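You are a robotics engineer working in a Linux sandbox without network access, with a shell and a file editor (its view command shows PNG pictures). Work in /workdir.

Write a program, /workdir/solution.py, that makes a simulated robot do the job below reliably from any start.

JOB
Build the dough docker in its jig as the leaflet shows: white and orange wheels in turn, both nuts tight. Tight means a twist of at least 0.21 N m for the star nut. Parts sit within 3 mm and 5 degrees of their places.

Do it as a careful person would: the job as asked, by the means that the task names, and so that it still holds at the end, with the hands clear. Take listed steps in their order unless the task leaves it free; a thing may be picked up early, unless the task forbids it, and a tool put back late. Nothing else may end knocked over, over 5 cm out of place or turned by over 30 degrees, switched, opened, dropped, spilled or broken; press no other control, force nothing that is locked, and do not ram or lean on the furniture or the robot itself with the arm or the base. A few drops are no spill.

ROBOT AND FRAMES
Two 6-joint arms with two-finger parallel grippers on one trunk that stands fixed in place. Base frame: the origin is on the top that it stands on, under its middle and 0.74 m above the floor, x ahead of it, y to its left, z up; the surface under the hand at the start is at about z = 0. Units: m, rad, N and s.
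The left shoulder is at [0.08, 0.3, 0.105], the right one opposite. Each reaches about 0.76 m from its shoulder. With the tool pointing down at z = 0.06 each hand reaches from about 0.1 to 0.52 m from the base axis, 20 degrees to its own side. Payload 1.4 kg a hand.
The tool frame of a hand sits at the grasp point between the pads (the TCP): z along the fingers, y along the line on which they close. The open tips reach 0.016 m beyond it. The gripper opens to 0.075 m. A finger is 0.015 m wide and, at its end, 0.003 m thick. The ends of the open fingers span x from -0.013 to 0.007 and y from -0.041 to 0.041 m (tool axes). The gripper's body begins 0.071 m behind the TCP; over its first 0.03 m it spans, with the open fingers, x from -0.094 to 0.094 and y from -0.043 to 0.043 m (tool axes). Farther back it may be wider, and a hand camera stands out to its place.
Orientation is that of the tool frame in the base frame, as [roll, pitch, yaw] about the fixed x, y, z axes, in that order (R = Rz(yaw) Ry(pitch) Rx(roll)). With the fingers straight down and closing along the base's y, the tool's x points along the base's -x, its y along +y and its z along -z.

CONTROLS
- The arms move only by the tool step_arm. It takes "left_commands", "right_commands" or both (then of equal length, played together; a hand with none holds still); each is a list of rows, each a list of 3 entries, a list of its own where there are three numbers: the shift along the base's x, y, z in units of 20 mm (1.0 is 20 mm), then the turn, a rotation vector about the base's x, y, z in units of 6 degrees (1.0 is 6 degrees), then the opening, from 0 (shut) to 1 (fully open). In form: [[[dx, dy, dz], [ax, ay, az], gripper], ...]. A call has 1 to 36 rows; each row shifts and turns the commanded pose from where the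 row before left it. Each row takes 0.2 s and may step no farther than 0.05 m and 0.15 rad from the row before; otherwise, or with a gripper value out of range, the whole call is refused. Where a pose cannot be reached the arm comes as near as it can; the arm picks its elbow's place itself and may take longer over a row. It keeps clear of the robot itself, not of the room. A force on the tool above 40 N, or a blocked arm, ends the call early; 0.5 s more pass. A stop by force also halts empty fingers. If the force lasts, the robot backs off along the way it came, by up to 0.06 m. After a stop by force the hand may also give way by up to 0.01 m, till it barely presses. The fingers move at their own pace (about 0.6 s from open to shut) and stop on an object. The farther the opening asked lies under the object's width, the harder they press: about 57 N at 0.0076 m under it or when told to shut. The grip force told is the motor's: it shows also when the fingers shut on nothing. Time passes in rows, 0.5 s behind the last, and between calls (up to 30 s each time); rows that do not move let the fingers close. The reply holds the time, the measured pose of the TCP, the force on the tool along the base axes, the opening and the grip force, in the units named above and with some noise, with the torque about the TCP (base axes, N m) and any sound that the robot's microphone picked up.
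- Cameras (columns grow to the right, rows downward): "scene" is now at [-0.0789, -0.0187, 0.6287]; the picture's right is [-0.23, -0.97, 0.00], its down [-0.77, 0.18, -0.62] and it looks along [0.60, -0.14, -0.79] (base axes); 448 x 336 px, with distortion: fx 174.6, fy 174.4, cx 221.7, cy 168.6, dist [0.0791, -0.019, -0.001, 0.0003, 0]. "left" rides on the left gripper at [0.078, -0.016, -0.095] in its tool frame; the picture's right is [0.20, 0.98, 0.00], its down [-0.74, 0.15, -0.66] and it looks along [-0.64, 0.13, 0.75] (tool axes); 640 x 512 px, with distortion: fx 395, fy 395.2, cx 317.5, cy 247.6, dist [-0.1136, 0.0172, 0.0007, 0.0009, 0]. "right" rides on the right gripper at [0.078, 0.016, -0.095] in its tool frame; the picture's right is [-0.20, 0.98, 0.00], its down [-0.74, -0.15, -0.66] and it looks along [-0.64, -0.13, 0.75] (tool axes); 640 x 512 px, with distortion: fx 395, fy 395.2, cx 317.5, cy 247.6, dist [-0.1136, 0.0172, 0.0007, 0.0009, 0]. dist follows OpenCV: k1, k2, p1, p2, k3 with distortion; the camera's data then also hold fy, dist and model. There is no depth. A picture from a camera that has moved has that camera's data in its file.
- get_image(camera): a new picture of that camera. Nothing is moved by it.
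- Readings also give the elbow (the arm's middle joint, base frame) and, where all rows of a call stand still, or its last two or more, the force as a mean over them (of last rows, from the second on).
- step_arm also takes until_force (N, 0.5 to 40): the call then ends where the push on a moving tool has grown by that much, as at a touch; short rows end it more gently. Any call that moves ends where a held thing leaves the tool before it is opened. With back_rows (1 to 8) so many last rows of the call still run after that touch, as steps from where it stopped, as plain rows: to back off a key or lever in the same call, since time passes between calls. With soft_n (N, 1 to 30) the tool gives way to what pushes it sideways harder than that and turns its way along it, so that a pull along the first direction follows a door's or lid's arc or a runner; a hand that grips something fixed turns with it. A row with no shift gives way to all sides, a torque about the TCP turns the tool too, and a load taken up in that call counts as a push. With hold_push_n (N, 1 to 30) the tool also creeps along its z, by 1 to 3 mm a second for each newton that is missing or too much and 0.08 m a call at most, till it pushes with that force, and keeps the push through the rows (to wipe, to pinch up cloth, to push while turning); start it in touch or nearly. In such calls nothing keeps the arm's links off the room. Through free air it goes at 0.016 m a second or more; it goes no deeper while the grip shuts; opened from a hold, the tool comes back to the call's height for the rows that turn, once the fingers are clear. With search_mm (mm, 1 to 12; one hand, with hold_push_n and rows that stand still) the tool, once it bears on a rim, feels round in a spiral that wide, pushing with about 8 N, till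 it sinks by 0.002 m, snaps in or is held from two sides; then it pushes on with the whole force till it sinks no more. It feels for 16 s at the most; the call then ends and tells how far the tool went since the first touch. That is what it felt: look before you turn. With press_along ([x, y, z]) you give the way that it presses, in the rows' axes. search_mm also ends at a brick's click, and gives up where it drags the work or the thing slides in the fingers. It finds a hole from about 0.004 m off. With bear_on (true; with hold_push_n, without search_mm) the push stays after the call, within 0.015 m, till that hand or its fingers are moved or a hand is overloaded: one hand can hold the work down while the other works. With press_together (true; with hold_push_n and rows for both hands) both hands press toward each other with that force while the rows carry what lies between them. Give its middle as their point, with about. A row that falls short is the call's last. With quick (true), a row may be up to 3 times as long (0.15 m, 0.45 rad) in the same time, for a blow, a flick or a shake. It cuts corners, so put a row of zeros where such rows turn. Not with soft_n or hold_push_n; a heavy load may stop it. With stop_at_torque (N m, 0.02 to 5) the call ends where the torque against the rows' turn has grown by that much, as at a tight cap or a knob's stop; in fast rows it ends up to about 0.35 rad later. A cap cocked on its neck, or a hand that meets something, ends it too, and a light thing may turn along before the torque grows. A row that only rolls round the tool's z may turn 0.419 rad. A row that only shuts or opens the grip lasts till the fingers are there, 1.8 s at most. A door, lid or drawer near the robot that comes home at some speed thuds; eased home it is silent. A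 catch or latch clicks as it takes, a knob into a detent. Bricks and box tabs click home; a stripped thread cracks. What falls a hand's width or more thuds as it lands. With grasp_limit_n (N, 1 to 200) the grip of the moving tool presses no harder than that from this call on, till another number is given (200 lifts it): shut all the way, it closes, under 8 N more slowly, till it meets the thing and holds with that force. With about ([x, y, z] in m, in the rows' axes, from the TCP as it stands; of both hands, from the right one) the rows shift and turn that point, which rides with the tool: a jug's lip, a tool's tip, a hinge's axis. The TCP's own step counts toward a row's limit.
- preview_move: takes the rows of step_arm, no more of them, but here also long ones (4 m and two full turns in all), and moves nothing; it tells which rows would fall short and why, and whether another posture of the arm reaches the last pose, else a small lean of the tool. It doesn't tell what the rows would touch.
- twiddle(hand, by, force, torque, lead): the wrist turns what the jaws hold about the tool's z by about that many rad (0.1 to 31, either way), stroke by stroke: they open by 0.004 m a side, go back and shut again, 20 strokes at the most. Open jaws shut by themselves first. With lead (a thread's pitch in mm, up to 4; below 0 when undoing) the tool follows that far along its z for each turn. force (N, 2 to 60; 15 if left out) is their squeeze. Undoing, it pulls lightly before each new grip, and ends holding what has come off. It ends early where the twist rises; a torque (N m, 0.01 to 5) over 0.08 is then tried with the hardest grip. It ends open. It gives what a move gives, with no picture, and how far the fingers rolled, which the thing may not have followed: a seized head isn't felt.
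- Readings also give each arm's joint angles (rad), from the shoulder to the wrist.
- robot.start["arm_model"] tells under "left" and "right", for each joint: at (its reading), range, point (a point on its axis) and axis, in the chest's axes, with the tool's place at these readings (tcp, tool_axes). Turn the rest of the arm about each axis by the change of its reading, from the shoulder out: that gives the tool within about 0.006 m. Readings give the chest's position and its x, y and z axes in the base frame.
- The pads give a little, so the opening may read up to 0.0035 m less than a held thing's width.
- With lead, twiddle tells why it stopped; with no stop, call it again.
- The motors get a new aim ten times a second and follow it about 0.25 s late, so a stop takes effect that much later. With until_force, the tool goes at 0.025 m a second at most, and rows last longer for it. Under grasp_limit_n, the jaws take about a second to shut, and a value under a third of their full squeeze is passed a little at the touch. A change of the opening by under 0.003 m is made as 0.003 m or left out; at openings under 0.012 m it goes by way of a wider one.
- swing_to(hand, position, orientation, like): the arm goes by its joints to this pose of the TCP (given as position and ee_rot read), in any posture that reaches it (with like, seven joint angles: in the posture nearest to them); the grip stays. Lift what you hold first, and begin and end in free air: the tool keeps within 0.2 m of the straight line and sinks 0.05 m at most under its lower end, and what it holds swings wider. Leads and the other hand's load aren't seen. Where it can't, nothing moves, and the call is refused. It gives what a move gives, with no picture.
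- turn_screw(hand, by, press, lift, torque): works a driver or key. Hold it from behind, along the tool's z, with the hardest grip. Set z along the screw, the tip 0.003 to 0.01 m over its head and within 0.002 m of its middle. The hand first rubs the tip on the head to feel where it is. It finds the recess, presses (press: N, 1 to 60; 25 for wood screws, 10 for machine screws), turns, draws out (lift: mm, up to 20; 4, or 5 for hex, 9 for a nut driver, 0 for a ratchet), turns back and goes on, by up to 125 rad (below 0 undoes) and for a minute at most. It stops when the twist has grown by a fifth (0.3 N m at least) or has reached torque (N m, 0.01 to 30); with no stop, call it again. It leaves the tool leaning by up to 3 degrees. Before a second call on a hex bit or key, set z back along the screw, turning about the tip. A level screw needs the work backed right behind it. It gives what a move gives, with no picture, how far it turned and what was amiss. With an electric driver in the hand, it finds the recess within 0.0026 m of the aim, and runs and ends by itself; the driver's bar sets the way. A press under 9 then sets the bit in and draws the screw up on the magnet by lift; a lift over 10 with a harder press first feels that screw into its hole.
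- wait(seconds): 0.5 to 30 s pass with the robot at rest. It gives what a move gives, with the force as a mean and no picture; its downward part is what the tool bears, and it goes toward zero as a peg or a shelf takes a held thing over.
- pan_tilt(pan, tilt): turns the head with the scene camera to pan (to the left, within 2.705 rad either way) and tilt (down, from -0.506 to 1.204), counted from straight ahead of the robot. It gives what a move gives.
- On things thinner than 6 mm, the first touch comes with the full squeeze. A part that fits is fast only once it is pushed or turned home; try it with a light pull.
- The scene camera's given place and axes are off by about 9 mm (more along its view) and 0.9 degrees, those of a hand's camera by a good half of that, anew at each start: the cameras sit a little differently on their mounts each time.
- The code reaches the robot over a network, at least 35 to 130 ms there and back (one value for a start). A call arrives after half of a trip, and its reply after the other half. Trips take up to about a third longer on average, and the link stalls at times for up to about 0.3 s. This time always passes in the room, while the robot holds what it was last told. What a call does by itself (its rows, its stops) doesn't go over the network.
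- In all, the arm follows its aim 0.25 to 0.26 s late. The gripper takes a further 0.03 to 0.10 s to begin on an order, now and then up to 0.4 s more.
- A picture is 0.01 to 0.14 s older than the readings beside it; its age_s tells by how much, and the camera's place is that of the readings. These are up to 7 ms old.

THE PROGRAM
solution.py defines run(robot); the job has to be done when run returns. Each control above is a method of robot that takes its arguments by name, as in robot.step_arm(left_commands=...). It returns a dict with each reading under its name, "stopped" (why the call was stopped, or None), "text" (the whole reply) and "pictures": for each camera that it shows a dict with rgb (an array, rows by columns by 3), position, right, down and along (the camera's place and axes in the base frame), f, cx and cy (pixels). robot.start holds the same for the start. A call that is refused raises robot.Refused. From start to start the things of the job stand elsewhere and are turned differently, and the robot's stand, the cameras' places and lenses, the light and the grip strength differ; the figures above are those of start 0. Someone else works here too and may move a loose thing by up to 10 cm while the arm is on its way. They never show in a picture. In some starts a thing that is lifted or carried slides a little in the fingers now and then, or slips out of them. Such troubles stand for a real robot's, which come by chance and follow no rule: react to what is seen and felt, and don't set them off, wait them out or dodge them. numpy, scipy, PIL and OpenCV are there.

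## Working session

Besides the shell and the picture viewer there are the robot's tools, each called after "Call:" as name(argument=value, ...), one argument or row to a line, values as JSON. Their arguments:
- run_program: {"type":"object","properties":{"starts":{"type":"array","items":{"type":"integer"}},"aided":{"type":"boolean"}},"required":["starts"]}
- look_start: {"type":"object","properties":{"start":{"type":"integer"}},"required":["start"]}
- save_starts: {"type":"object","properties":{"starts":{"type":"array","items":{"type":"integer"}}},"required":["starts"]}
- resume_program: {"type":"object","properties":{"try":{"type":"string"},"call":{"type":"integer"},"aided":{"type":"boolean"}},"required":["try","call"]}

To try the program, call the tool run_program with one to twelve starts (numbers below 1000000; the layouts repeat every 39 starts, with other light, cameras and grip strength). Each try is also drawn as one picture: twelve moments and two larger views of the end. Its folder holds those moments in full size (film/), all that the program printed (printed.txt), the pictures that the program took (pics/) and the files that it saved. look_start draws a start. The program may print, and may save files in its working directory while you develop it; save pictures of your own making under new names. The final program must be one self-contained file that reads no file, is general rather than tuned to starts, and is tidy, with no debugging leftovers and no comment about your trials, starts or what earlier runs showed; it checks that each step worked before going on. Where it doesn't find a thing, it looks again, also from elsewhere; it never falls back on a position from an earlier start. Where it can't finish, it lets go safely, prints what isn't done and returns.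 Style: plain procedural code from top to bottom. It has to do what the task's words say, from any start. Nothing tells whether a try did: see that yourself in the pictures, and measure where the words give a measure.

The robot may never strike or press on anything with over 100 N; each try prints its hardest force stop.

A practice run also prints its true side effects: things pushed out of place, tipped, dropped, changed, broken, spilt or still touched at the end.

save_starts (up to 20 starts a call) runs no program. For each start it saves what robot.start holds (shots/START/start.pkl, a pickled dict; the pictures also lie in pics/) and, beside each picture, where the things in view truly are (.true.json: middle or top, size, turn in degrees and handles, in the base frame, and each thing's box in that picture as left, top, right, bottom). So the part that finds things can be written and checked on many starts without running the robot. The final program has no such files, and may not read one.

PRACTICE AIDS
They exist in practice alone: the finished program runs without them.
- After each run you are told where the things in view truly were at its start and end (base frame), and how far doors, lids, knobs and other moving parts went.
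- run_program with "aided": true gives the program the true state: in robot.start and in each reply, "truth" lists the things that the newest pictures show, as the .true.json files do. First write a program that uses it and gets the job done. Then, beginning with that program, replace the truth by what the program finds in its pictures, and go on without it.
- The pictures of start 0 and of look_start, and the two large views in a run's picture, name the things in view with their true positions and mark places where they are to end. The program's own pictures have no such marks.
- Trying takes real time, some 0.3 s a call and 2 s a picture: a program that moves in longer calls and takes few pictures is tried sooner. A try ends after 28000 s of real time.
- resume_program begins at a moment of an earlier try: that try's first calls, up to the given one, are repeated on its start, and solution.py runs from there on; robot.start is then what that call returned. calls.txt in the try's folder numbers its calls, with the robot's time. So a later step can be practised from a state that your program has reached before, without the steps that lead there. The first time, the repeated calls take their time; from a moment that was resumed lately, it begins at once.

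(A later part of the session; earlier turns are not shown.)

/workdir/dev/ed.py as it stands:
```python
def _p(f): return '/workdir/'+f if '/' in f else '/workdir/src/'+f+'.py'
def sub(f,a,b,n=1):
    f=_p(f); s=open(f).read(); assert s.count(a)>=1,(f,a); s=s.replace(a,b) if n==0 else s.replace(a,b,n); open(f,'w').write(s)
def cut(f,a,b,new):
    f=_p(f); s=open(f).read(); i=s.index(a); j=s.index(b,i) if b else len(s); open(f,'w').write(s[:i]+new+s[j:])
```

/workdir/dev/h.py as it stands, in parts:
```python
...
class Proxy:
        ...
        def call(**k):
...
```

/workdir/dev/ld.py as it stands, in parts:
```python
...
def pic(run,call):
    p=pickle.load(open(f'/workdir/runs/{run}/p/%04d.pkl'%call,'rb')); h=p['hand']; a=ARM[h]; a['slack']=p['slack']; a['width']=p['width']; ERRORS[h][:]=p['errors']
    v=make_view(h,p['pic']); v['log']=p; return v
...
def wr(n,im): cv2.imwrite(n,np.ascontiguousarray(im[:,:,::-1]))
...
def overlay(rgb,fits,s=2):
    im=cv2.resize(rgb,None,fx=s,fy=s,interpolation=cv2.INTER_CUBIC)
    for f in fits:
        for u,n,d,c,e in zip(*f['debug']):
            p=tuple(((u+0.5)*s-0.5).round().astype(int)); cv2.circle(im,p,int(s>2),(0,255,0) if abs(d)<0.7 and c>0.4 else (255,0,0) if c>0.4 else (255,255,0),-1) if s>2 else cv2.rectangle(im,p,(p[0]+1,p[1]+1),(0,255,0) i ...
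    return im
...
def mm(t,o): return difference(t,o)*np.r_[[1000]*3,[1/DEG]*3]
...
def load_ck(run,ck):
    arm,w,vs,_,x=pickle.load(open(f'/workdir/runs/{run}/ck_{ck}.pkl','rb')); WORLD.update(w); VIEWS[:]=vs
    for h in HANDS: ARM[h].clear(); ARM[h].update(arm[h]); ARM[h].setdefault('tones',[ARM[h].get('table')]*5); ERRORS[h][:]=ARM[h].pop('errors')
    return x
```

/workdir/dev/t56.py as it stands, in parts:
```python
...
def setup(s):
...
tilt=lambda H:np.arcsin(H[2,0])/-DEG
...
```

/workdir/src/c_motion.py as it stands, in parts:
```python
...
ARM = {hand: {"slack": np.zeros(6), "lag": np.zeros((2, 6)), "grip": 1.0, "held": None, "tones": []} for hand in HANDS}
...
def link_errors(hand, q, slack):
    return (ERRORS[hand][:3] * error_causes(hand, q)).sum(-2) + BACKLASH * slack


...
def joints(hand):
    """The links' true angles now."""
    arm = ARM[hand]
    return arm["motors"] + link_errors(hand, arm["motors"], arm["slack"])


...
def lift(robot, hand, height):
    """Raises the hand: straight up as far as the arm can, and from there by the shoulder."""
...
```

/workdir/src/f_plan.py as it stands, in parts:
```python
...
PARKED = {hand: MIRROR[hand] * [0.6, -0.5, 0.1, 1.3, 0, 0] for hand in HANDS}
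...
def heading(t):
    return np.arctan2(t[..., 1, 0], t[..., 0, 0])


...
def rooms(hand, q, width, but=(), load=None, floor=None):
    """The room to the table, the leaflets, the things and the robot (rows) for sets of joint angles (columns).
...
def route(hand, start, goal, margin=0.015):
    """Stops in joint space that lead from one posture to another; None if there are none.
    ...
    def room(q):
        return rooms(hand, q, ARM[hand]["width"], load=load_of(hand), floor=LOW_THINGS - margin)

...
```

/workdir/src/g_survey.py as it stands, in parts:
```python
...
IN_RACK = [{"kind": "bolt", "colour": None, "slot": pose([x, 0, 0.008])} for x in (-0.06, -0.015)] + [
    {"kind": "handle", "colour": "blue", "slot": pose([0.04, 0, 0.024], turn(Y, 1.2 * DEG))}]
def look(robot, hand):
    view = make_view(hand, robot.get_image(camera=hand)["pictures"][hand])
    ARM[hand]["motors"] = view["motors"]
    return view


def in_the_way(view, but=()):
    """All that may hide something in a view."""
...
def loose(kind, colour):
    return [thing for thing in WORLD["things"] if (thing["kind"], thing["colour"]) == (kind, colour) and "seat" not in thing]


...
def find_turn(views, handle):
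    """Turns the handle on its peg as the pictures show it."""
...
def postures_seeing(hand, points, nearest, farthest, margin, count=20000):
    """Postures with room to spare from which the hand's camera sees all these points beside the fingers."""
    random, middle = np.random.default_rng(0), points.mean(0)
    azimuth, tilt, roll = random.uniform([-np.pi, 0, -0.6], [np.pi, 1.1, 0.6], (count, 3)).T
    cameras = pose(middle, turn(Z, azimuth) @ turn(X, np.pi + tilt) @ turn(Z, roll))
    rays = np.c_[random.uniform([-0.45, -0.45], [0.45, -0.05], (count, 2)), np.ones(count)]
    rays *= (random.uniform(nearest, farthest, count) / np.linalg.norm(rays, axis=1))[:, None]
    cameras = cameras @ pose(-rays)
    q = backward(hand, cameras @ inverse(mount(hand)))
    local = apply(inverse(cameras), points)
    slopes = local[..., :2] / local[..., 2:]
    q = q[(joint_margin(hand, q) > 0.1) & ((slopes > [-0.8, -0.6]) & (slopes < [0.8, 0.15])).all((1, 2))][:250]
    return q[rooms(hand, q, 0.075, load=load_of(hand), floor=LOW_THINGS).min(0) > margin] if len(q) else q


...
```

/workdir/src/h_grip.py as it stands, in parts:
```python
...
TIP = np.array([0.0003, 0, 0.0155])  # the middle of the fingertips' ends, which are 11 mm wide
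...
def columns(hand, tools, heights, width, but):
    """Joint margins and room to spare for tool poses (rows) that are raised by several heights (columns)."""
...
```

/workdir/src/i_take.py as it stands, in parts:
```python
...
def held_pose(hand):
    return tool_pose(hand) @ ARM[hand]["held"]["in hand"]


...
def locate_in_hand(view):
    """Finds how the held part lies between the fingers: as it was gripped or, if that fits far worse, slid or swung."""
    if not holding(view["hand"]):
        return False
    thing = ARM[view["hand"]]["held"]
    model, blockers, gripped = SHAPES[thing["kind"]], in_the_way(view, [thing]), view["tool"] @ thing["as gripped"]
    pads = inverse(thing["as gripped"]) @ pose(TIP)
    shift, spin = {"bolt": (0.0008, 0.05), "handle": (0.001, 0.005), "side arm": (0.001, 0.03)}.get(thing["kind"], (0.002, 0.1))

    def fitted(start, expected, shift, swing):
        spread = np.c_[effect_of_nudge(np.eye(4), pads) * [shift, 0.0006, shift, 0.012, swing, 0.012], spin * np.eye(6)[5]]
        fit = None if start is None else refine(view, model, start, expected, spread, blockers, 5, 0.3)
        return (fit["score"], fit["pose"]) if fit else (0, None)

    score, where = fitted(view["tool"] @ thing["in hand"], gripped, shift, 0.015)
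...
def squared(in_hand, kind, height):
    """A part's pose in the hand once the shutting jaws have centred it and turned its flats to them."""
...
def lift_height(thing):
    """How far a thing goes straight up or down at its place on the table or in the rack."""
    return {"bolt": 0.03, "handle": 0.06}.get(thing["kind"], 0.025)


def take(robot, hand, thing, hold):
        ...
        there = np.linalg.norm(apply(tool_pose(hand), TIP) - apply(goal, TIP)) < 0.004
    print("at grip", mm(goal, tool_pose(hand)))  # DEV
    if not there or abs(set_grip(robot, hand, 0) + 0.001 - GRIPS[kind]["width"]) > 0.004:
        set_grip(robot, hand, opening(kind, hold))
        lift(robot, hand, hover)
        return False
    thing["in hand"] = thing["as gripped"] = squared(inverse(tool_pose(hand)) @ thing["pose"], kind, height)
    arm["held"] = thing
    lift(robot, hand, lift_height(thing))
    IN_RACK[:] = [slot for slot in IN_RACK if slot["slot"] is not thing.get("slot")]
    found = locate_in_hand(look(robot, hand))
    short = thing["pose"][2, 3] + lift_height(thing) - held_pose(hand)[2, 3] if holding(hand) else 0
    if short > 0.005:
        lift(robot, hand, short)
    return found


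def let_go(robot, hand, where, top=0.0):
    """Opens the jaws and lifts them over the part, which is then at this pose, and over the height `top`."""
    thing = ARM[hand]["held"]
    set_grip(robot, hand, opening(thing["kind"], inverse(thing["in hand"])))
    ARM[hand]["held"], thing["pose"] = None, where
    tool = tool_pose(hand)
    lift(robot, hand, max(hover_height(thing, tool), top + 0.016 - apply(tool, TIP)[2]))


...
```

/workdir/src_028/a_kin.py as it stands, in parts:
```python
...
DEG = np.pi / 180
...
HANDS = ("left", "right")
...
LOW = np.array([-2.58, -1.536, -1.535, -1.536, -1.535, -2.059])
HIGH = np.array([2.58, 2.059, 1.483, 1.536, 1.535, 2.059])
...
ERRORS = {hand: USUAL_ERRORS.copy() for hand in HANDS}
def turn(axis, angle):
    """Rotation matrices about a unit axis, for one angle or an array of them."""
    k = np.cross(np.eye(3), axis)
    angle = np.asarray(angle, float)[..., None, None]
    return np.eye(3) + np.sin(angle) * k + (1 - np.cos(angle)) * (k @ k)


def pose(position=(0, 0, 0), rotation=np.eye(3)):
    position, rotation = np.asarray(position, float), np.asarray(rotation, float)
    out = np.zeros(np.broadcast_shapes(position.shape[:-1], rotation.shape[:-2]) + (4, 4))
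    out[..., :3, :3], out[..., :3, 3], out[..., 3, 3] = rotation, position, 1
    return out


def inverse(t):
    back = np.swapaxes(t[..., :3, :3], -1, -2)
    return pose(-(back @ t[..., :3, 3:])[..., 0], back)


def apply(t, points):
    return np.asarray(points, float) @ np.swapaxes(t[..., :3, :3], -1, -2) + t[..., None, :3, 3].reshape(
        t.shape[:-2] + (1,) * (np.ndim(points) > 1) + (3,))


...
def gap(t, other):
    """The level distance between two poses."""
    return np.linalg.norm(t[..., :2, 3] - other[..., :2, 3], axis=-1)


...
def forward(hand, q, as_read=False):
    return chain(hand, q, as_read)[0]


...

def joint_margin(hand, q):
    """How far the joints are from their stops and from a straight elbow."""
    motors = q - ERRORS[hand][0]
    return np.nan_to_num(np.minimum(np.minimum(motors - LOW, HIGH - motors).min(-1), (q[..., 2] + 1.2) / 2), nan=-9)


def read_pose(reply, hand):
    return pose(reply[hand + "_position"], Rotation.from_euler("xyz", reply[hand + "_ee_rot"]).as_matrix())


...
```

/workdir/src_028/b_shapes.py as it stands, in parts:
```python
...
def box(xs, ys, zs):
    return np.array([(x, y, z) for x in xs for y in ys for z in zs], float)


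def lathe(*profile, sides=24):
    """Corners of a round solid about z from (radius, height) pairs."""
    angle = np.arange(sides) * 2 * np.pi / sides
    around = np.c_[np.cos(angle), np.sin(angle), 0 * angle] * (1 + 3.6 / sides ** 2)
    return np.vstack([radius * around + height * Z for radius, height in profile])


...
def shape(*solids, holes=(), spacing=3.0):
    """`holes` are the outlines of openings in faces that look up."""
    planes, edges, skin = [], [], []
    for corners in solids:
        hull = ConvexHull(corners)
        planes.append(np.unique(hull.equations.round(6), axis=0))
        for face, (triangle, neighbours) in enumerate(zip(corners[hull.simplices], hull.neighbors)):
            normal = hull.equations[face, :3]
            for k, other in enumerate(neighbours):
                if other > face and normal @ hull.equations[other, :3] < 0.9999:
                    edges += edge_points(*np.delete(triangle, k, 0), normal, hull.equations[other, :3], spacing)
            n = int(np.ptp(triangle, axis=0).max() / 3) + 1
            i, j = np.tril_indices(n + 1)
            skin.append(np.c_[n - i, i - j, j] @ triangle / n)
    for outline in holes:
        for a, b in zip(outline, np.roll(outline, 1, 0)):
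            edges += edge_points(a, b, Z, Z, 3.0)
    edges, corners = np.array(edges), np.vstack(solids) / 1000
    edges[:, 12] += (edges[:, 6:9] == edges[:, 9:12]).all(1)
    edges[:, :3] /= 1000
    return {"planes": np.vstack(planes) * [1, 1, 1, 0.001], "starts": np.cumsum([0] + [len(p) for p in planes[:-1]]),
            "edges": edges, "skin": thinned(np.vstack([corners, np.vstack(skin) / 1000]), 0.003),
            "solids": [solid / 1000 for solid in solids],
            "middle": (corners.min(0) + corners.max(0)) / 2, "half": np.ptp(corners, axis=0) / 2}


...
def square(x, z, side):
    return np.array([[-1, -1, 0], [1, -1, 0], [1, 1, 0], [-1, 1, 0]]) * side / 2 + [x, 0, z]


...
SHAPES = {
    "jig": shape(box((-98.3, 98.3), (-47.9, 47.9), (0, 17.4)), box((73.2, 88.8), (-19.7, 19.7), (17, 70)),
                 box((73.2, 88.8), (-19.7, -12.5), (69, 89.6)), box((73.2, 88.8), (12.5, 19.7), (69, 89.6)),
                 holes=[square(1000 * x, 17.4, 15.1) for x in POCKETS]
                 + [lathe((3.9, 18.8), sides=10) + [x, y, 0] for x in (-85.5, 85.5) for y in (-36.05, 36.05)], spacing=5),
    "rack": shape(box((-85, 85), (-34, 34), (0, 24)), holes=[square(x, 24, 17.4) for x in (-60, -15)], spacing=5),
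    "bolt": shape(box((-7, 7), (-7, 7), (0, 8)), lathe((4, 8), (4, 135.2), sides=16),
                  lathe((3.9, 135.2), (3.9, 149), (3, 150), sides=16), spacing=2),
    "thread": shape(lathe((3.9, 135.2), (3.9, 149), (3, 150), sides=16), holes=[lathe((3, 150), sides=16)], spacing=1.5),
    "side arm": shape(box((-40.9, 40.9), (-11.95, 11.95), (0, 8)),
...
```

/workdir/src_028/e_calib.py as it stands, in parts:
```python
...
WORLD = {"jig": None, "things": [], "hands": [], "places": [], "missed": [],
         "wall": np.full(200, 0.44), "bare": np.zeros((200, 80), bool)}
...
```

View /tmp/m.png

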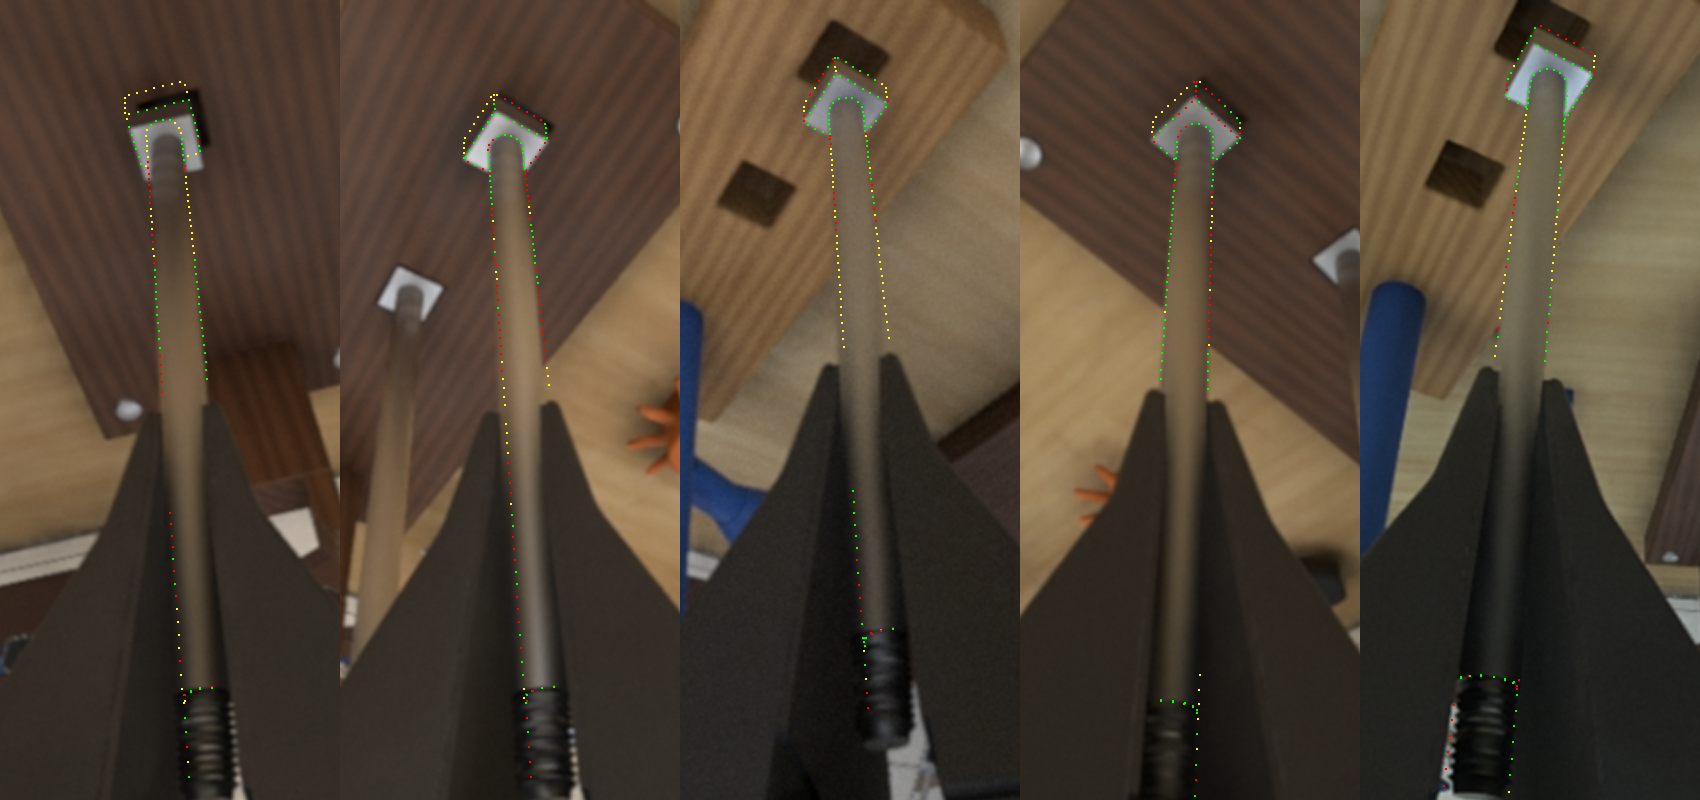

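```bash
cd /workdir && cat > dev/t82.py <<'EOF'
exec(open('/workdir/dev/ld.py').read())
import re,builtins
def print(*a): OUT.append(a)
solids=(box((-7, 7), (-7, 7), (0, 8)), lathe((4, 8), (4, 135.2), sides=16),lathe((3.9, 135.2), (3.9, 149), (3, 150), sides=16))
def variant(sp,top):
    m=shape(*solids,spacing=sp); e=shape(solids[0],spacing=top)['edges']; e=e[e[:,2]>0.0079]; o=m['edges']; m['edges']=np.vstack([o,e]); return m
M={'old':SHAPES['bolt'],'6/1':variant(6,1),'10/0.7':variant(10,.7)}
data=[]
for run in sys.argv[1:]:
    cks=sorted(int(f.split('_')[-1][:-4]) for f in glob.glob(f'runs/{run}/ck_*.pkl'))
    tips=[int(m[1]) for l in open(f'runs/{run}/log.txt') if (m:=re.match(r'\[(\d+) \d+s\] in hand',l))]
    for a,b in zip(cks,cks[1:]):
        load_ck(run,a); old=[t['seat'] for t in WORLD['things'] if 'seat' in t]
        load_ck(run,b); new=[t for t in WORLD['things'] if 'seat' in t and not any(np.allclose(t['seat'],o) for o in old)]
        if len(new)==1 and new[0]['kind']=='bolt':
            part=new[0]; g=part['as gripped']; line=f'{run[-2:]} {b:4d}'
            for k in M:
                SHAPES['bolt']=M[k]; part['as gripped']=part['in hand']=g; P=[]; S=[]
                for c in [c for c in tips if a<c<=b][:2]:
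                    OUT=[]; v=pic(run,c)
                    for hh in HANDS: ARM[hh]['held']=None
                    ARM[v['hand']]['held']=part; locate_in_hand(v); P.append(apply(inverse(g),part['in hand'][:3,3])*1000); S.append(OUT[0][0].split()[-2:] if len(OUT)>1 else OUT[0][0].split()[-1:])
                line+=f" | {' '.join('/'.join(s) for s in S):20s} {str(P[0].round(1)):16s} d {np.linalg.norm(P[1]-P[0]):.1f}"
            builtins.print(line)
EOF
python3 dev/t82.py 028_start{54,56,59,61,62,63,64,65,66,67}
```

```text
54  109 | 0.75 0.73            [-1.6  0.4  0.1] d 0.5 | 0.77 0.81            [-1.5  0.5  0.2] d 0.4 | 0.77 0.85            [-1.5  0.5  0.2] d 0.4
54  141 | 0.54/0.58 0.65/0.63  [-1.9  0.1 -0.1] d 0.1 | 0.74 0.78            [-1.9  0.1 -0.2] d 0.2 | 0.80 0.85            [-1.9  0.1 -0.1] d 0.1
56  115 | 0.57/0.56 0.62/0.60  [0.5 1.  0.7]    d 0.4 | 0.70 0.79            [0.2 1.2 0.7]    d 0.7 | 0.77 0.84            [0.2 1.2 0.8]    d 0.6
56  148 | 0.59/0.59 0.50/0.59  [0.4 1.  1.2]    d 0.1 | 0.75 0.62/0.68       [0.1 1.1 1.2]    d 0.3 | 0.78 0.74            [0.1 1.2 1.3]    d 0.3
59  113 | 0.67 0.68            [-0.6 -0.2 -0.5] d 0.2 | 0.73 0.79            [-0.6 -0.2 -0.4] d 0.1 | 0.74 0.84            [-0.6 -0.2 -0.5] d 0.1
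59  146 | 0.64/0.69 0.64/0.68  [-1.2  0.5  0.1] d 0.2 | 0.75 0.75            [-1.2  0.5  0.2] d 0.2 | 0.80 0.82            [-1.3  0.5  0.2] d 0.2
61  199 | 0.50/0.57 0.49/0.59  [-1.8  3.1  0.5] d 0.5 | 0.49/0.54 0.55/0.76  [-1.9  3.   0.5] d 3.8 | 0.48/0.57 0.59/0.82  [-2.   3.   0.5] d 4.9
61  229 | 0.45/0.48 0.45/0.56  [0.8 3.3 0.6]    d 0.2 | 0.69 0.66            [0.6 3.2 0.8]    d 0.2 | 0.77 0.76            [0.6 3.2 0.8]    d 0.2
62  110 | 0.71 0.77            [-0.1  2.7  0.1] d 0.1 | 0.77 0.86            [-0.1  2.7  0.1] d 0.2 | 0.78 0.89            [-0.1  2.6  0.1] d 0.2
62  145 | 0.62/0.62 0.67       [-0.5  2.3  0.9] d 0.2 | 0.79 0.80            [-0.6  2.3  1. ] d 0.2 | 0.84 0.87            [-0.6  2.3  1. ] d 0.2
63  205 | 0.67 0.71            [0.4 0.8 0.9]    d 0.3 | 0.60/0.59 0.78       [0.4 0.7 0.9]    d 0.3 | 0.74 0.83            [0.3 0.8 0.9]    d 0.3
63  242 | 0.47/0.46 0.72       [0.3 1.9 0.9]    d 0.2 | 0.67 0.69            [0.2 1.9 1. ]    d 0.4 | 0.74 0.79            [0.2 1.8 1.1]    d 0.4
64  114 | 0.57/0.60 0.64/0.67  [-1.3 -0.2  0.1] d 0.2 | 0.76 0.79            [-1.3 -0.2  0.1] d 0.3 | 0.83 0.84            [-1.3 -0.2  0.1] d 0.3
64  146 | 0.60/0.59 0.64/0.67  [-0.6  0.2  0.1] d 0.2 | 0.77 0.82            [-0.6  0.2  0.1] d 0.3 | 0.85 0.87            [-0.6  0.2  0.1] d 0.3
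65  184 | 0.75 0.77            [-0.5  0.8 -0.1] d 0.0 | 0.85 0.87            [-0.5  0.7 -0.2] d 0.1 | 0.89 0.91            [-0.5  0.7 -0.2] d 0.1
65  216 | 0.60/0.65 0.63/0.70  [-0.7  0.8  0. ] d 0.0 | 0.79 0.79            [-0.7  0.8  0. ] d 0.0 | 0.85 0.86            [-0.7  0.8  0. ] d 0.1
66  196 | 0.74 0.68            [-1.7  0.7  0.8] d 0.2 | 0.82 0.82            [-1.8  0.8  0.9] d 0.3 | 0.86 0.88            [-1.8  0.8  0.9] d 0.3
66  230 | 0.60/0.60 0.60/0.57  [-2.5  0.6  0.3] d 0.2 | 0.76 0.78            [-2.6  0.6  0.3] d 0.3 | 0.82 0.85            [-2.6  0.6  0.3] d 0.3
67  138 | 0.72 0.74            [-0.5  0.5  0.1] d 0.1 | 0.75 0.80            [-0.6  0.4  0.2] d 0.1 | 0.78 0.87            [-0.6  0.4  0.2] d 0.1
67  172 | 0.61/0.66 0.63/0.70  [-0.3  1.4  0.2] d 1.1 | 0.75 0.76            [-0.3  1.4  0.2] d 1.0 | 0.79 0.81            [-0.4  1.4  0.2] d 1.0
```

```bash
cd /workdir && cat > /tmp/e3.py <<'EOF'
exec(open('/workdir/dev/ed.py').read())
sub('b_shapes','''lathe((3.9, 135.2), (3.9, 149), (3, 150), sides=16), spacing=2),
''','''lathe((3.9, 135.2), (3.9, 149), (3, 150), sides=16), holes=[square(0, 8, 14)] * 4, spacing=7),
''')
sub('b_shapes','''    """`holes` are the outlines of openings in faces that look up."""''','''    """`holes` are further outlines on faces that look up. One that is given several times counts for more in a fit."""''')
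EOF
python3 /tmp/e3.py; sed -i "s/^M={.*/M={'new':SHAPES['bolt']}/" dev/t82.py; python3 dev/t82.py 028_start{54,56,59,61,63,66}; python3 dev/t81.py; cat dev/t56.py | head -40
```

```text
54  109 | 0.82 0.89            [-1.7  0.5  0.2] d 0.4
54  141 | 0.79 0.83            [-1.9  0.1 -0.3] d 0.3
56  115 | 0.76 0.83            [0.2 1.2 0.9]    d 0.5
56  148 | 0.79 0.63/0.77       [0.1 1.2 1.4]    d 0.3
59  113 | 0.79 0.84            [-0.6 -0.2 -0.4] d 0.1
59  146 | 0.79 0.79            [-1.2  0.6  0.1] d 0.2
61  199 | 0.51/0.64 0.57/0.84  [-2.   2.5  0.4] d 4.7
61  229 | 0.71 0.76            [0.7 3.2 0.7]    d 0.5
63  205 | 0.79 0.87            [0.2 0.6 0.8]    d 0.3
63  242 | 0.73 0.81            [0.2 1.8 1. ]    d 0.4
66  196 | 0.87 0.87            [-1.8  0.9  0.9] d 0.5
66  230 | 0.81 0.82            [-2.6  0.6  0.3] d 0.4
57 159 bolt   wide 0.23 0.85 [ -3.67  -5.26 -15.19  -2.95   2.23  -0.81] 3s
exec(open('/workdir/dev/ld.py').read())
L=pickle.load(open('dev/layouts.pkl','rb')); RACK0=list(IN_RACK)
def setup(s):
    l=L[s]; WORLD['jig']=l['jig'].copy(); y=l['jig'][1,3]; y=min((-.07,.03,.33,.43),key=lambda v:abs(v-y)); y=-.07 if s in(16,22) else y; WORLD['jig'][:2,3]=.3735,y; T=WORLD['things']; T.clear(); WORLD['wall'][:]=0.7
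    WORLD['wall'][int((y+1-.2)*100):int((y+1+.2)*100)]=max(l['leaf']['centre'][0]-.09,max([t['centre'][0]+.03 for t in l['things'] if t['name'] in('side arm','pin wheel','star nut') and abs(t['centre'][1]-y)<.22])) if l['leaf'] else .545
    WORLD['hands']=[h for h in HANDS if np.linalg.norm(WORLD['jig'][:3,3]-BASE[h])<.6]
    for h in HANDS: ARM[h]['motors']=PARKED[h]; ARM[h]['width']=.04; ARM[h]['held']=None
    B=sorted([t for t in l['things'] if t['name']=='long bolt'],key=lambda t:t['centre'][0]); R=pose([*B[0]['centre'][:2],0],turn(Z,(B[0]['yaw']+90)*DEG))@pose([.06,0,0])
    T.append(dict(kind='rack',colour='wood',pose=R)); T+=[dict(x,pose=R@x['slot']) for x in RACK0]
    for t in l['things']:
        k={'side arm':'side arm','pin wheel':'wheel','star nut':'nut'}.get(t['name'])
        if k: T.append(dict(kind=k,colour=None,pose=pose([*t['centre'][:2],0],turn(Z,t['yaw']*DEG))))
    WORLD['places']=[w[:3,3] for _,w in placed_things()]; WORLD['bare']=area_between(WORLD['places']+[BASE[h] for h in WORLD['hands']],5)
tilt=lambda H:np.arcsin(H[2,0])/-DEG
def aside(t):
    c2,h2,hold2=choose_any_grip(t); p=t['pose'][:2,3].copy()
    if not np.isfinite(c2): return '[%s NOGRIP %.2f %.2f]'%(t['kind'][0],*p)
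    sp=choose_spot(h2,t,hold2)
    if sp is not None: t['pose']=sp
    return '[%s%s%.0f/%.0f%s]'%(t['kind'][0],h2[0].upper(),tilt(hold2),c2,'' if sp is not None else 'NOSPOT')
if __name__=='__main__':
  for s in map(int,sys.argv[1:]):
    setup(s); out=[]; t0=time.time()
    for t in WORLD['things'][4:]:
        if cost_beside_stack(t)>AWKWARD: out.append(aside(t))
    for kind,col,x,z in STEPS:
        seat=WORLD['jig']@pose([x,0,z]); c=[t for t in WORLD['things'] if t['kind']==kind and 'seat' not in t]
        if not c: WORLD['things'].append(dict(kind=kind,pose=seat,seat=seat)); out.append('-'); continue
        cost,h,hold,t=min([(*choose_grip(t,seat),t) for t in c[:2]],key=lambda o:o[0]); pre=''
        if cost>2*AWKWARD and 'slot' not in t: pre=aside(t); cost,h,hold=choose_grip(t,seat)
        if np.isfinite(cost):
            t['in hand']=inverse(hold); ARM[h]['held']=t; r=choose_turn(h,seat); ARM[h]['held']=None
            out.append(pre+'%s%s%.0f/%.0f'%(kind[0],h[0].upper(),tilt(hold),cost)+('d%.0f'%(r[1]*1000) if r[1] else ''))
        else: out.append(pre+'%s!!!(%.2f %.2f %.0f)'%(kind[0],*t['pose'][:2,3],heading(t['pose'])/DEG))
        t['pose']=seat; t['seat']=seat
    print(s,'%.2f'%WORLD['jig'][1,3],' '.join(out),'%.0fs'%(time.time()-t0),flush=True)
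```

```bash
cd /workdir && cat > /tmp/v.py <<'EOF'
exec(open('/workdir/dev/ld.py').read())
load_ck('028_start57',148); part=loose('bolt',None)[0]; l=[l for l in pickle.load(open('runs/028_start57/lags.pkl','rb')) if l[0]==156][0]
g=part['in hand']=part['as gripped']=squared(inverse(forward('right',l[4]+link_errors('right',l[4],np.zeros(6))))@part['pose'],'bolt',.086)
v=pic('028_start57',159); ARM['right']['held']=part; F=[]; r0=refine
def refine(*a,**k):
    f=r0(*a,**k); F.append(f); return f
locate_in_hand(v); F=sorted([f for f in F if f],key=lambda f:-f['score']); ims=[]; seen=[]
for f in F:
    d=mm(v['tool']@g,f['pose'])
    if all(abs(d[2]-s)>1.5 for s in seen) and len(seen)<5:
        seen.append(d[2]); print('%.2f'%f['score'],f['count'],d); u=int(f['debug'][0][:,0].mean()); ims.append(overlay(v['rgb'],[f],2)[0:800,2*u-130:2*u+130])
wr('/tmp/m.png',np.hstack(ims))
EOF
python3 /tmp/v.py
```

```text
  wide 0.23 0.85 [ -3.67  -5.26 -15.19  -2.95   2.23  -0.81]
in hand 0.85 0.85 [ -3.67  -5.26 -15.19  -2.95   2.23  -0.81]
0.85 120 [ -3.67  -5.26 -15.19  -2.95   2.23  -0.81]
0.85 116 [ -4.47  -6.2  -13.58  -4.35   3.41  -0.83]
0.81 120 [ -5.9   -7.85 -10.23  -5.29   4.24  -0.04]
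0.77 38 [ -2.88  -4.34 -21.38  -2.71   2.09   0.22]
0.71 114 [ -9.13 -11.28  -3.16  -7.49   6.5    2.55]
```

View /tmp/m.png

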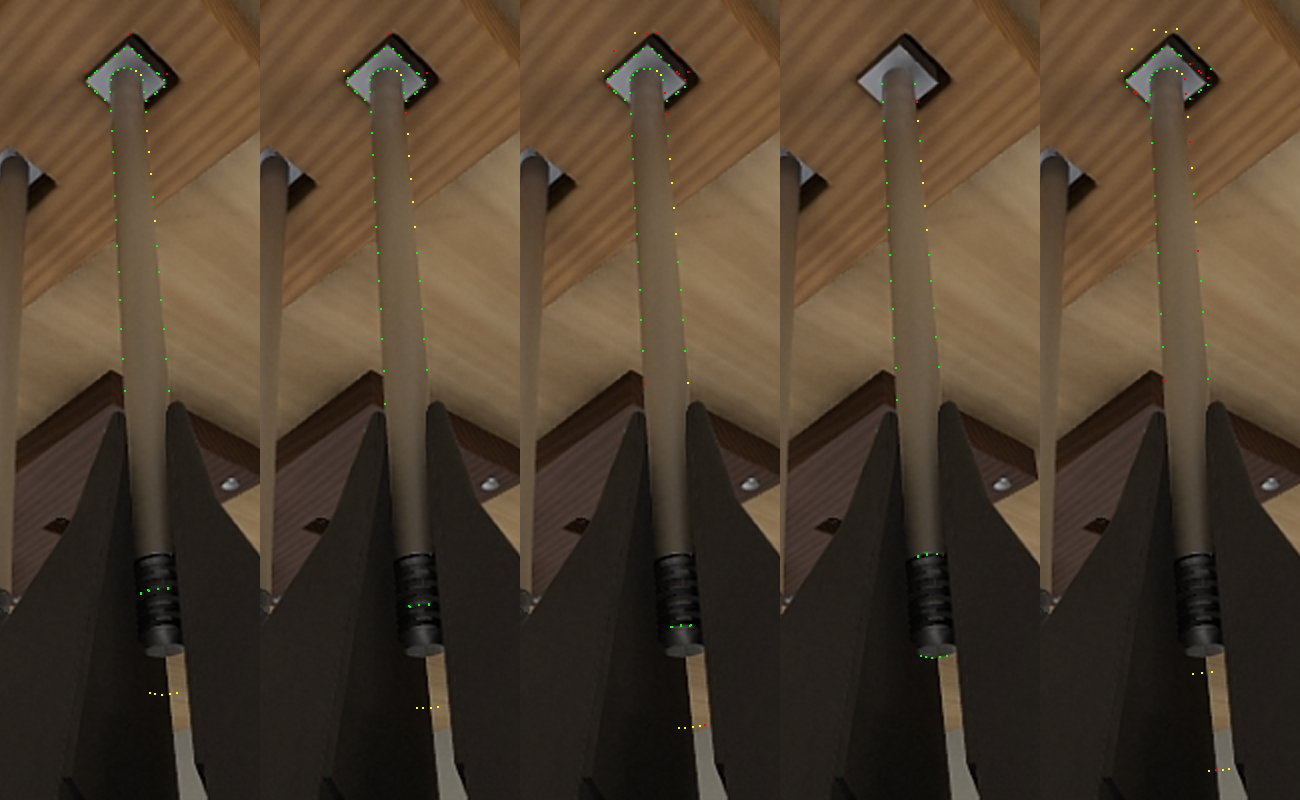

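```bash
cd /workdir && cat > /tmp/e4.py <<'EOF'
exec(open('/workdir/dev/ed.py').read())
sub('i_take','''    model, blockers, gripped = SHAPES[thing["kind"]], in_the_way(view, [thing]), view["tool"] @ thing["as gripped"]
''','''    model, gripped = SHAPES[thing["kind"]], view["tool"] @ thing["as gripped"]
    blockers = in_the_way(view, [thing, "jig"] + loose("rack", "wood"))
''')
cut('i_take','''    lift(robot, hand, lift_height(thing))
    IN_RACK''','def let_go','''    IN_RACK[:] = [slot for slot in IN_RACK if slot["slot"] is not thing.get("slot")]
    for _ in range(3):
        short = thing["pose"][2, 3] + lift_height(thing) - held_pose(hand)[2, 3]
        if short > 0.006:
            lift(robot, hand, short)
            if not locate_in_hand(look(robot, hand)):
                return False
    return True


''')
EOF
python3 /tmp/e4.py; python3 dev/t81.py; (python3 dev/t56.py $(seq 0 19) > /tmp/a.txt &  python3 dev/t56.py $(seq 20 38) > /tmp/b.txt; wait); cat /tmp/a.txt /tmp/b.txt | sed -E 's/ w[LR][0-9]+\/[0-9]+(d[0-9]+)?//g' | cut -c1-170
```

```text
57 159 bolt   wide 0.23 0.85 [ -1.68  -2.96 -19.62  -0.93   0.53  -0.89] 4s
Still running in the background as job /tmp/bash_jobs.1000/862cd44588bf (pid 12265).
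```

```bash
cd /workdir && cat /tmp/a.txt /tmp/b.txt | sed -E 's/ w[LR][0-9]+\/[0-9](d[0-9]+)?//g; s/ b[LR][0-9]+\/[0-3]\b//g' | cut -c1-150
```

```text
0 -0.07 sL36/6d65 hR30/1d10 sR24/1d10 nR22/1 nR34/2 29s
1 0.03 sR36/6d65 - hL50/2 sL36/4d10 nR28/1 nR22/1 37s
2 0.43 [wL-8/3] sL30/6d65 hL30/1d10 sL18/1d5 nL22/1 nL22/1 51s
3 0.03 sR30/9d65 hR45/2d5 sR30/11d10 nL22/1 nL22/1 52s
4 0.33 [sL20/3] sL36/6d65 - hL30/1d10 sL24/0d10 nL22/1 nL22/1 35s
5 0.33 [sL42/6] [nL10/0] sL36/6d65 hL30/1d10 - nL22/1 nL22/1 39s
6 0.33 sL36/6d65 hL30/1d10 sL18/2d10 nL22/1 nL22/1 28s
7 0.33 sL30/6d65 hL30/1d10 sL24/0d10 nL22/1 nL22/1 33s
8 0.33 [sL-16/2] sL24/6d70 hL30/1d10 sL18/1d5 nL22/1 nL22/1 41s
9 0.33 sL30/6d65 hL30/1d10 sL18/1d5 nL22/1 nL22/1 35s
10 -0.07 sR36/6d65 hR30/1d10 sR24/1d10 nR22/1 nR22/1 36s
11 0.03 sL36/6d65 hL50/2 sR30/1d10 nL22/1 nR22/1 51s
12 0.33 [sL20/1] sL36/6d65 hL30/1d10 sL12/3d5 nL22/1 nL22/1 42s
13 0.43 sL24/7d70 hL30/1d10 sL24/1d10 nL22/1 nL22/1 37s
14 0.33 sL24/7d70 hL30/1d10 sL24/0d10 nL22/1 nL22/1 39s
15 0.33 sL30/7d65 hL30/1d10 sL24/0d10 nL22/1 nL34/2 39s
16 -0.07 sR36/6d65 - hR30/1d10 sR24/1d10 nR22/1 nR28/2 41s
17 0.33 sL30/7d65 hL30/1d10 sL18/2d10 nL22/1 nL28/2 34s
18 0.03 sR24/20d700d5 hR45/2d5 - nL22/1 - 36s
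19 0.03 sR24/12d70 - hR45/2d5 sR24/15d10 nL22/1 nL34/2 46s
20 0.33 sL24/6d70 hL30/1d10 sL24/0d10 nL22/1 nL22/1 29s
21 0.03 [n NOGRIP 0.49 0.01] sL30/6d65 hR45/3d10 sL30/1d10 nR28/2 [n NOGRIP 0.49 0.01]n!!!(0.49 0.01 -104) 43s
22 -0.07 sR24/7d70 - - hR30/1d10 sR18/1d5 nL34/2 nR34/2 33s
23 0.33 sL24/6d70 - hL30/1d10 sL18/1d5 nL22/1 nL22/2 31s
24 0.03 sR30/14d79 hR45/3d5 sR36/2d10 nL22/1 nL22/1 54s
25 0.43 sL24/7d70 - - hL30/1d10 sL18/1d5 nL22/1 nL22/1 26s
26 0.03 sL36/6d65 hL45/3d10 sL24/1d10 nL22/1 nR22/1 48s
27 0.03 sL36/6d65 hR45/3d10 sL24/1d10 nL22/1 - 39s
28 0.43 [sL35/4] sL24/7d70 hL30/1d10 sL24/1d10 nL22/1 nL22/1 41s
29 0.33 [sL-16/3] [nL42/7NOSPOT] sL24/6d70 hL30/1d10 sL18/1d5 nL22/1 [nL42/7]nL22/1 64s
30 0.03 sL36/6d65 hR45/2d5 sR30/2d10 nL22/1 nR22/1 49s
31 0.03 sR36/6d65 - hR45/2d5 sR30/3d10 nL22/1 nL22/1 48s
32 0.33 sL36/6d65 hL30/1d10 sL18/1d5 nL22/1 nL34/3 36s
33 0.43 sL24/7d70 hL30/1d10 sL18/1d5 nL22/1 nL22/1 42s
34 0.03 sR30/7d65 hR45/3d10 sL24/1d10 nL22/1 nR28/1 53s
35 0.33 [sL-16/2NOSPOT] sL36/7d65 hL30/1d10 [sL0/4]sL24/0d10 nL22/1 nL28/2 51s
36 0.33 sL36/6d65 - - hL30/1d10 sL24/0d10 nL22/1 nL22/1 26s
37 0.43 [nL-8/3] sL36/6d65 hL30/1d10 sL18/1d5 nL22/1 nL28/2 52s
38 0.43 [nL-30/7] sL30/6d65 hL30/1d10 sL18/1d5 nL22/1 nL22/1 31s
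```

```bash
cd /workdir && cat > dev/t83.py <<'EOF'
exec(open('/workdir/dev/ld.py').read())
def show(h,a,b):
    t=time.time(); s=route(h,a,b); print('route',None if s is None else (apply(forward(h,s),TIP)*1000).round().tolist(),'%.1fs'%(time.time()-t))
run='028_start63'; load_ck(run,168); h='right'; L={l[0]:l for l in pickle.load(open(f'runs/{run}/lags.pkl','rb'))}
S=min([t for t in WORLD['things'] if t['kind']=='side arm'],key=lambda t:np.linalg.norm(t['pose'][:2,3]-[.1,-.04])); ARM[h]['held']=S; ARM[h]['width']=.023
Q=lambda h,m:m+link_errors(h,m,np.zeros(6))
show(h,Q(h,L[165][2]),Q(h,L[165][4]))
load_ck('028_start61',330); show('right',joints('right'),np.array([1.14,-0.16,0.68,0.74,0.24,-0.58])); show('right',joints('right'),PARKED['right']); print(rooms('right',joints('right')[None],ARM['right']['width'],floor=.04).ravel()*1000)
load_ck('028_start61',462); ARM['left']['width']=.042; a=np.array([-1.56,0.34,-0.27,0.97,1.35,1.72]); b=np.array([-1.56,0.79,-0.26,1.,1.36,1.69]); show('left',a,b); print(rooms('left',np.array([a,b]),.042,floor=.04)*1000)
L={l[0]:l for l in pickle.load(open(f'runs/028_start61/lags.pkl','rb'))}
for c in range(452,462):
    if c in L: print(c,L[c][2],L[c][3][-1],L[c][4])
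EOF
python3 dev/t83.py; sed -n 456,460p runs/028_start61/calls.txt
```

```text
detour 3 2
route [[462.0, -126.0, 22.0], [489.0, -70.0, 64.0], [295.0, 18.0, 276.0], [263.0, -69.0, 87.0], [124.0, -39.0, 49.0], [102.0, -38.0, 23.0]] 5.0s
detour 1 3
route [[314.0, -86.0, 109.0], [267.0, -54.0, 171.0], [105.0, -73.0, 183.0], [183.0, -63.0, 62.0], [163.0, -54.0, 38.0]] 1.4s
detour 2 4
route [[314.0, -86.0, 109.0], [257.0, -50.0, 102.0], [240.0, 34.0, 238.0], [118.0, -396.0, 489.0], [203.0, -361.0, 430.0], [295.0, -430.0, 297.0], [248.0, -426.0, 259.0]] 2.9s
[ 47.78 220.34   4.43  68.44]
route [[245.0, -92.0, 341.0], [245.0, -92.0, 341.0], [248.0, -152.0, 153.0], [248.0, -152.0, 153.0]] 0.0s
[[226.84  42.2 ]
 [352.63 305.28]
 [ 33.    33.  ]
 [ 39.5   21.61]]
452 [-1.04  0.31  0.03  0.62  0.23 -0.32] [-1.03  0.36 -0.37  1.    0.23 -0.31] [-1.04  0.33 -0.35  0.97  0.23 -0.32]
454 [-1.04  0.33 -0.35  0.98  0.23 -0.32] [-0.35  0.56  0.12  1.44 -1.19 -0.5 ] [-0.36  0.54  0.11  1.42 -1.17 -0.49]
461 [-1.56  0.33 -0.29  0.93  1.37  1.73] [-1.4   0.25 -0.05  1.36  0.8   1.79] [-1.41  0.27 -0.05  1.33  0.82  1.8 ]
456 943.8 s swing_to
457 951.6 s step_arm
458 955.9 s step_arm
459 956.7 s swing_to
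460 957.5 s swing_to
```

```bash
cd /workdir && cat > /tmp/e5.py <<'EOF'
exec(open('/workdir/dev/ed.py').read())
sub('g_survey','rooms(hand, q, 0.075, load','rooms(hand, q, ARM[hand]["width"], load')
cut('a_kin','def joint_margin','def read_pose','''def joint_margin(hand, q):
    """How far the joints are from their stops, from a straight elbow and from a wrist with two axes in line."""
    motors = q - ERRORS[hand][0]
    margins = [(motors - LOW).min(-1), (HIGH - motors).min(-1), (q[..., 2] + 1.2) / 2, 1.35 - np.abs(motors[..., 4])]
    return np.nan_to_num(np.min(margins, axis=0), nan=-9)


''')
EOF
python3 /tmp/e5.py; cat > dev/t84.py <<'EOF'
import sys; a=sys.argv; sys.argv=a[:1]
exec(open('/workdir/dev/t56.py').read())
setup(21); t=min([t for t in WORLD['things'] if t['kind']=='nut'],key=lambda t:np.linalg.norm(t['pose'][:2,3]-[.49,.01])); print(t['pose'][:2,3],heading(t['pose'])/DEG,WORLD['wall'][101],[ (o['kind'],o['pose'][:2,3]) for o in WORLD['things'] if gap(o['pose'],t['pose'])<0.15])
rng=np.random.default_rng(0); n=6000
for leanmax in (0,12,20):
  for h in HANDS:
    az=rng.uniform(-100,100,n)*DEG; tilt=rng.uniform(-10,45,n)*DEG; lean=rng.uniform(-1,1,n)*leanmax*DEG; off=rng.uniform(-.008,.008,n)
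    P=t['pose'][:3,3]+np.c_[off*np.cos(az),off*np.sin(az),0*az+0.006]
    T=pose(P,turn(Z,az)@turn(X,lean)@turn(Y,np.pi-tilt))@pose(-TIP)
    for w in (.042,.037):
        m,r=columns(h,T,np.array([[0,.015,.03]]),w,[t]); r=r.min(1); i=np.argsort(-r)[:2]
        print(leanmax,h,w,[f'room {r[k]*1000:.1f} m {m[k].min():.2f} az {az[k]/DEG:.0f} tilt {tilt[k]/DEG:.0f} lean {lean[k]/DEG:.0f} off {off[k]*1000:.0f}' for k in i])
EOF
python3 dev/t84.py
```

```text
[0.49 0.01] -104.0 0.545 [('side arm', array([ 0.47, -0.09])), ('nut', array([0.49, 0.01]))]
0 left 0.042 ['room -3.1 m 0.33 az -24 tilt 24 lean 0 off -2', 'room -3.4 m 0.15 az -8 tilt 18 lean 0 off -5']
0 left 0.037 ['room -3.1 m 0.33 az -24 tilt 24 lean 0 off -2', 'room -3.4 m 0.15 az -8 tilt 18 lean 0 off -5']
0 right 0.042 ['room -0.4 m 0.45 az 85 tilt 44 lean 0 off -3', 'room -0.4 m 0.47 az 84 tilt 44 lean 0 off -7']
0 right 0.037 ['room -0.4 m 0.43 az 81 tilt 39 lean 0 off -5', 'room -0.4 m 0.50 az 74 tilt 41 lean 0 off -4']
12 left 0.042 ['room -2.6 m 0.27 az -11 tilt 21 lean -7 off 5', 'room -2.9 m 0.23 az -3 tilt 15 lean -11 off -2']
12 left 0.037 ['room -2.6 m 0.27 az -11 tilt 21 lean -7 off 5', 'room -2.9 m 0.23 az -3 tilt 15 lean -11 off -2']
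12 right 0.042 ['room -0.1 m 0.41 az 64 tilt 38 lean 12 off -7', 'room -0.1 m 0.48 az 57 tilt 39 lean 11 off -3']
12 right 0.037 ['room -0.1 m 0.41 az 64 tilt 38 lean 12 off -7', 'room -0.1 m 0.37 az 68 tilt 37 lean 12 off -8']
20 left 0.042 ['room -0.7 m 0.07 az -90 tilt -4 lean 19 off 4', 'room -1.4 m 0.08 az -43 tilt 15 lean 20 off 7']
20 left 0.037 ['room -0.7 m 0.07 az -90 tilt -4 lean 19 off 4', 'room -1.4 m 0.08 az -43 tilt 15 lean 20 off 7']
20 right 0.042 ['room -0.1 m 0.54 az 50 tilt 40 lean 12 off -6', 'room -0.2 m 0.46 az 65 tilt 42 lean 13 off -3']
20 right 0.037 ['room -0.0 m 0.54 az 40 tilt 37 lean 18 off -8', 'room -0.2 m 0.38 az 62 tilt 33 lean 8 off -4']
```

```bash
cd /workdir && cat src/k_nut.py && grep -n "1.35" src/a_kin.py && cat dev/x_all.py dev/mk.sh && grep -n "^WORLD\|^VIEWS" src/*.py
```

```text
# ---------------------------------------------------------------- tightening the nuts
# The wrist cannot point straight down at this height, so the tilted hand swings round the bolt.

STROKE, PITCH = 120 * DEG, 0.00125
TIGHT = 0.37  # N m over the wrist's own friction


def plan_strokes(nut):
    """The hand, its pose on the nut and the azimuth from which a stroke goes best."""
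    azimuths, options = np.arange(36) * 10 * DEG, []
    for hand in WORLD["hands"]:
        for hold in holds_of([0], (22, 18, 26, 30), GRIPS["nut"]["spots"])[0]:
            tools = pose(nut["seat"][:3, 3], turn(Z, azimuths)) @ hold
            margin, room = columns(hand, tools, np.array([[0, NUT_CATCHES, 0.035]]), opening("nut"), [nut])
            cost = strain(margin.min(1), np.minimum(room.min(1) + 0.005, 0.008))
            cost = np.max([np.roll(cost, i) for i in range(13)], axis=0)
            options.append((cost.min() + 0.02 * len(options), hand, hold, azimuths[cost.argmin()]))
    return min(options, key=lambda option: option[0])


def swing(robot, hand, hold, start, end, centre, sink=0.0):
    """Swings the hand round the vertical through a point. It gives the twist that is then felt, clockwise."""
    share = np.linspace(0, 1, int(abs(end - start) / 0.14) + 2)[1:]
    poses = pose(centre - np.outer(share, sink * Z), turn(Z, start + share * (end - start)))
    follow(robot, hand, backward(hand, poses @ hold))
    return ARM[hand]["reply"][hand + "_moment"][2]


def tighten(robot, nut, height):
    """Runs a nut down from this height over its seat with a grip that slips, then twists it tight with a firm one."""
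    cost, hand, hold, first = plan_strokes(nut)
    centre, last = nut["seat"][:3, 3] + height * Z, first - STROKE
    print("strokes", cost, hand, first / DEG, np.arcsin(hold[2, 0]) / -DEG)  # DEV
    if not np.isfinite(cost):
        return False
    set_grip(robot, hand, 0.044)
    start = pose(centre, turn(Z, first)) @ hold
    if not travel(robot, hand, backward(hand, raised(start, 0.035 - height))) or not slide(robot, hand, start):
        return False
    stops = np.linspace(first, last, 5)
    friction = np.mean([swing(robot, hand, hold, a, b, centre) for a, b in zip(stops, stops[1:])])
    azimuth, flat, stiff, tight = last, heading(nut["pose"]) + 30 * DEG, height == 0, False
    for _ in range(40):
        if stiff:
            nut["pose"][:3, 3] = centre
            fit = fit_near(look(robot, hand), "nut", "black", nut["pose"], 0.005, np.arange(0, 60, 10) * DEG,
                           standing(0.002, 0.02), [])
            print("nut", fit and (fit["score"], mm(nut["seat"], fit["pose"])))  # DEV
            flat = heading(fit["pose"]) + 30 * DEG if fit else flat
        aligned = first - (first - flat + 1e-6) % (60 * DEG)
        reset_command(robot, hand)
        swing(robot, hand, hold, azimuth, aligned, centre)
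        if set_grip(robot, hand, 0, 200 if stiff else 14) < 0.02:
            break
        if stiff:
            for azimuth in np.arange(aligned, last, -4 * DEG)[1:]:
                twist = swing(robot, hand, hold, azimuth + 4 * DEG, azimuth, centre) - friction
                print("  firm %.0f %.2f" % (azimuth / DEG, twist), ARM[hand]["width"])  # DEV
                tight = twist > TIGHT
                if tight:
                    break
        else:
            azimuth, twist = last, swing(robot, hand, hold, aligned, last, centre, 0.0015) - friction
            print("stroke %.2f" % twist, "%.2f" % friction, ARM[hand]["width"], ARM[hand]["reply"][hand + "_finger_force"])  # DEV
        set_grip(robot, hand, 0.044)
        if tight:
            break
        centre[2] = max(centre[2] - PITCH * (aligned - azimuth) / (2 * np.pi), nut["seat"][2, 3])
        flat, stiff = azimuth, twist > 0.12
    set_grip(robot, hand, 0.044)
    lift(robot, hand, 0.035)
    return tight and inspect(robot, hand, 6, nut, nut["seat"])
125:    margins = [(motors - LOW).min(-1), (HIGH - motors).min(-1), (q[..., 2] + 1.2) / 2, 1.35 - np.abs(motors[..., 4])]

#!/bin/bash
cd /workdir; cat src/*.py dev/h.py dev/$1.py > solution.py; python3 -m py_compile solution.py && wc -l solution.py
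src/e_calib.py:7:VIEWS = []
src/e_calib.py:8:WORLD = {"jig": None, "things": [], "hands": [], "places": [], "missed": [],
```

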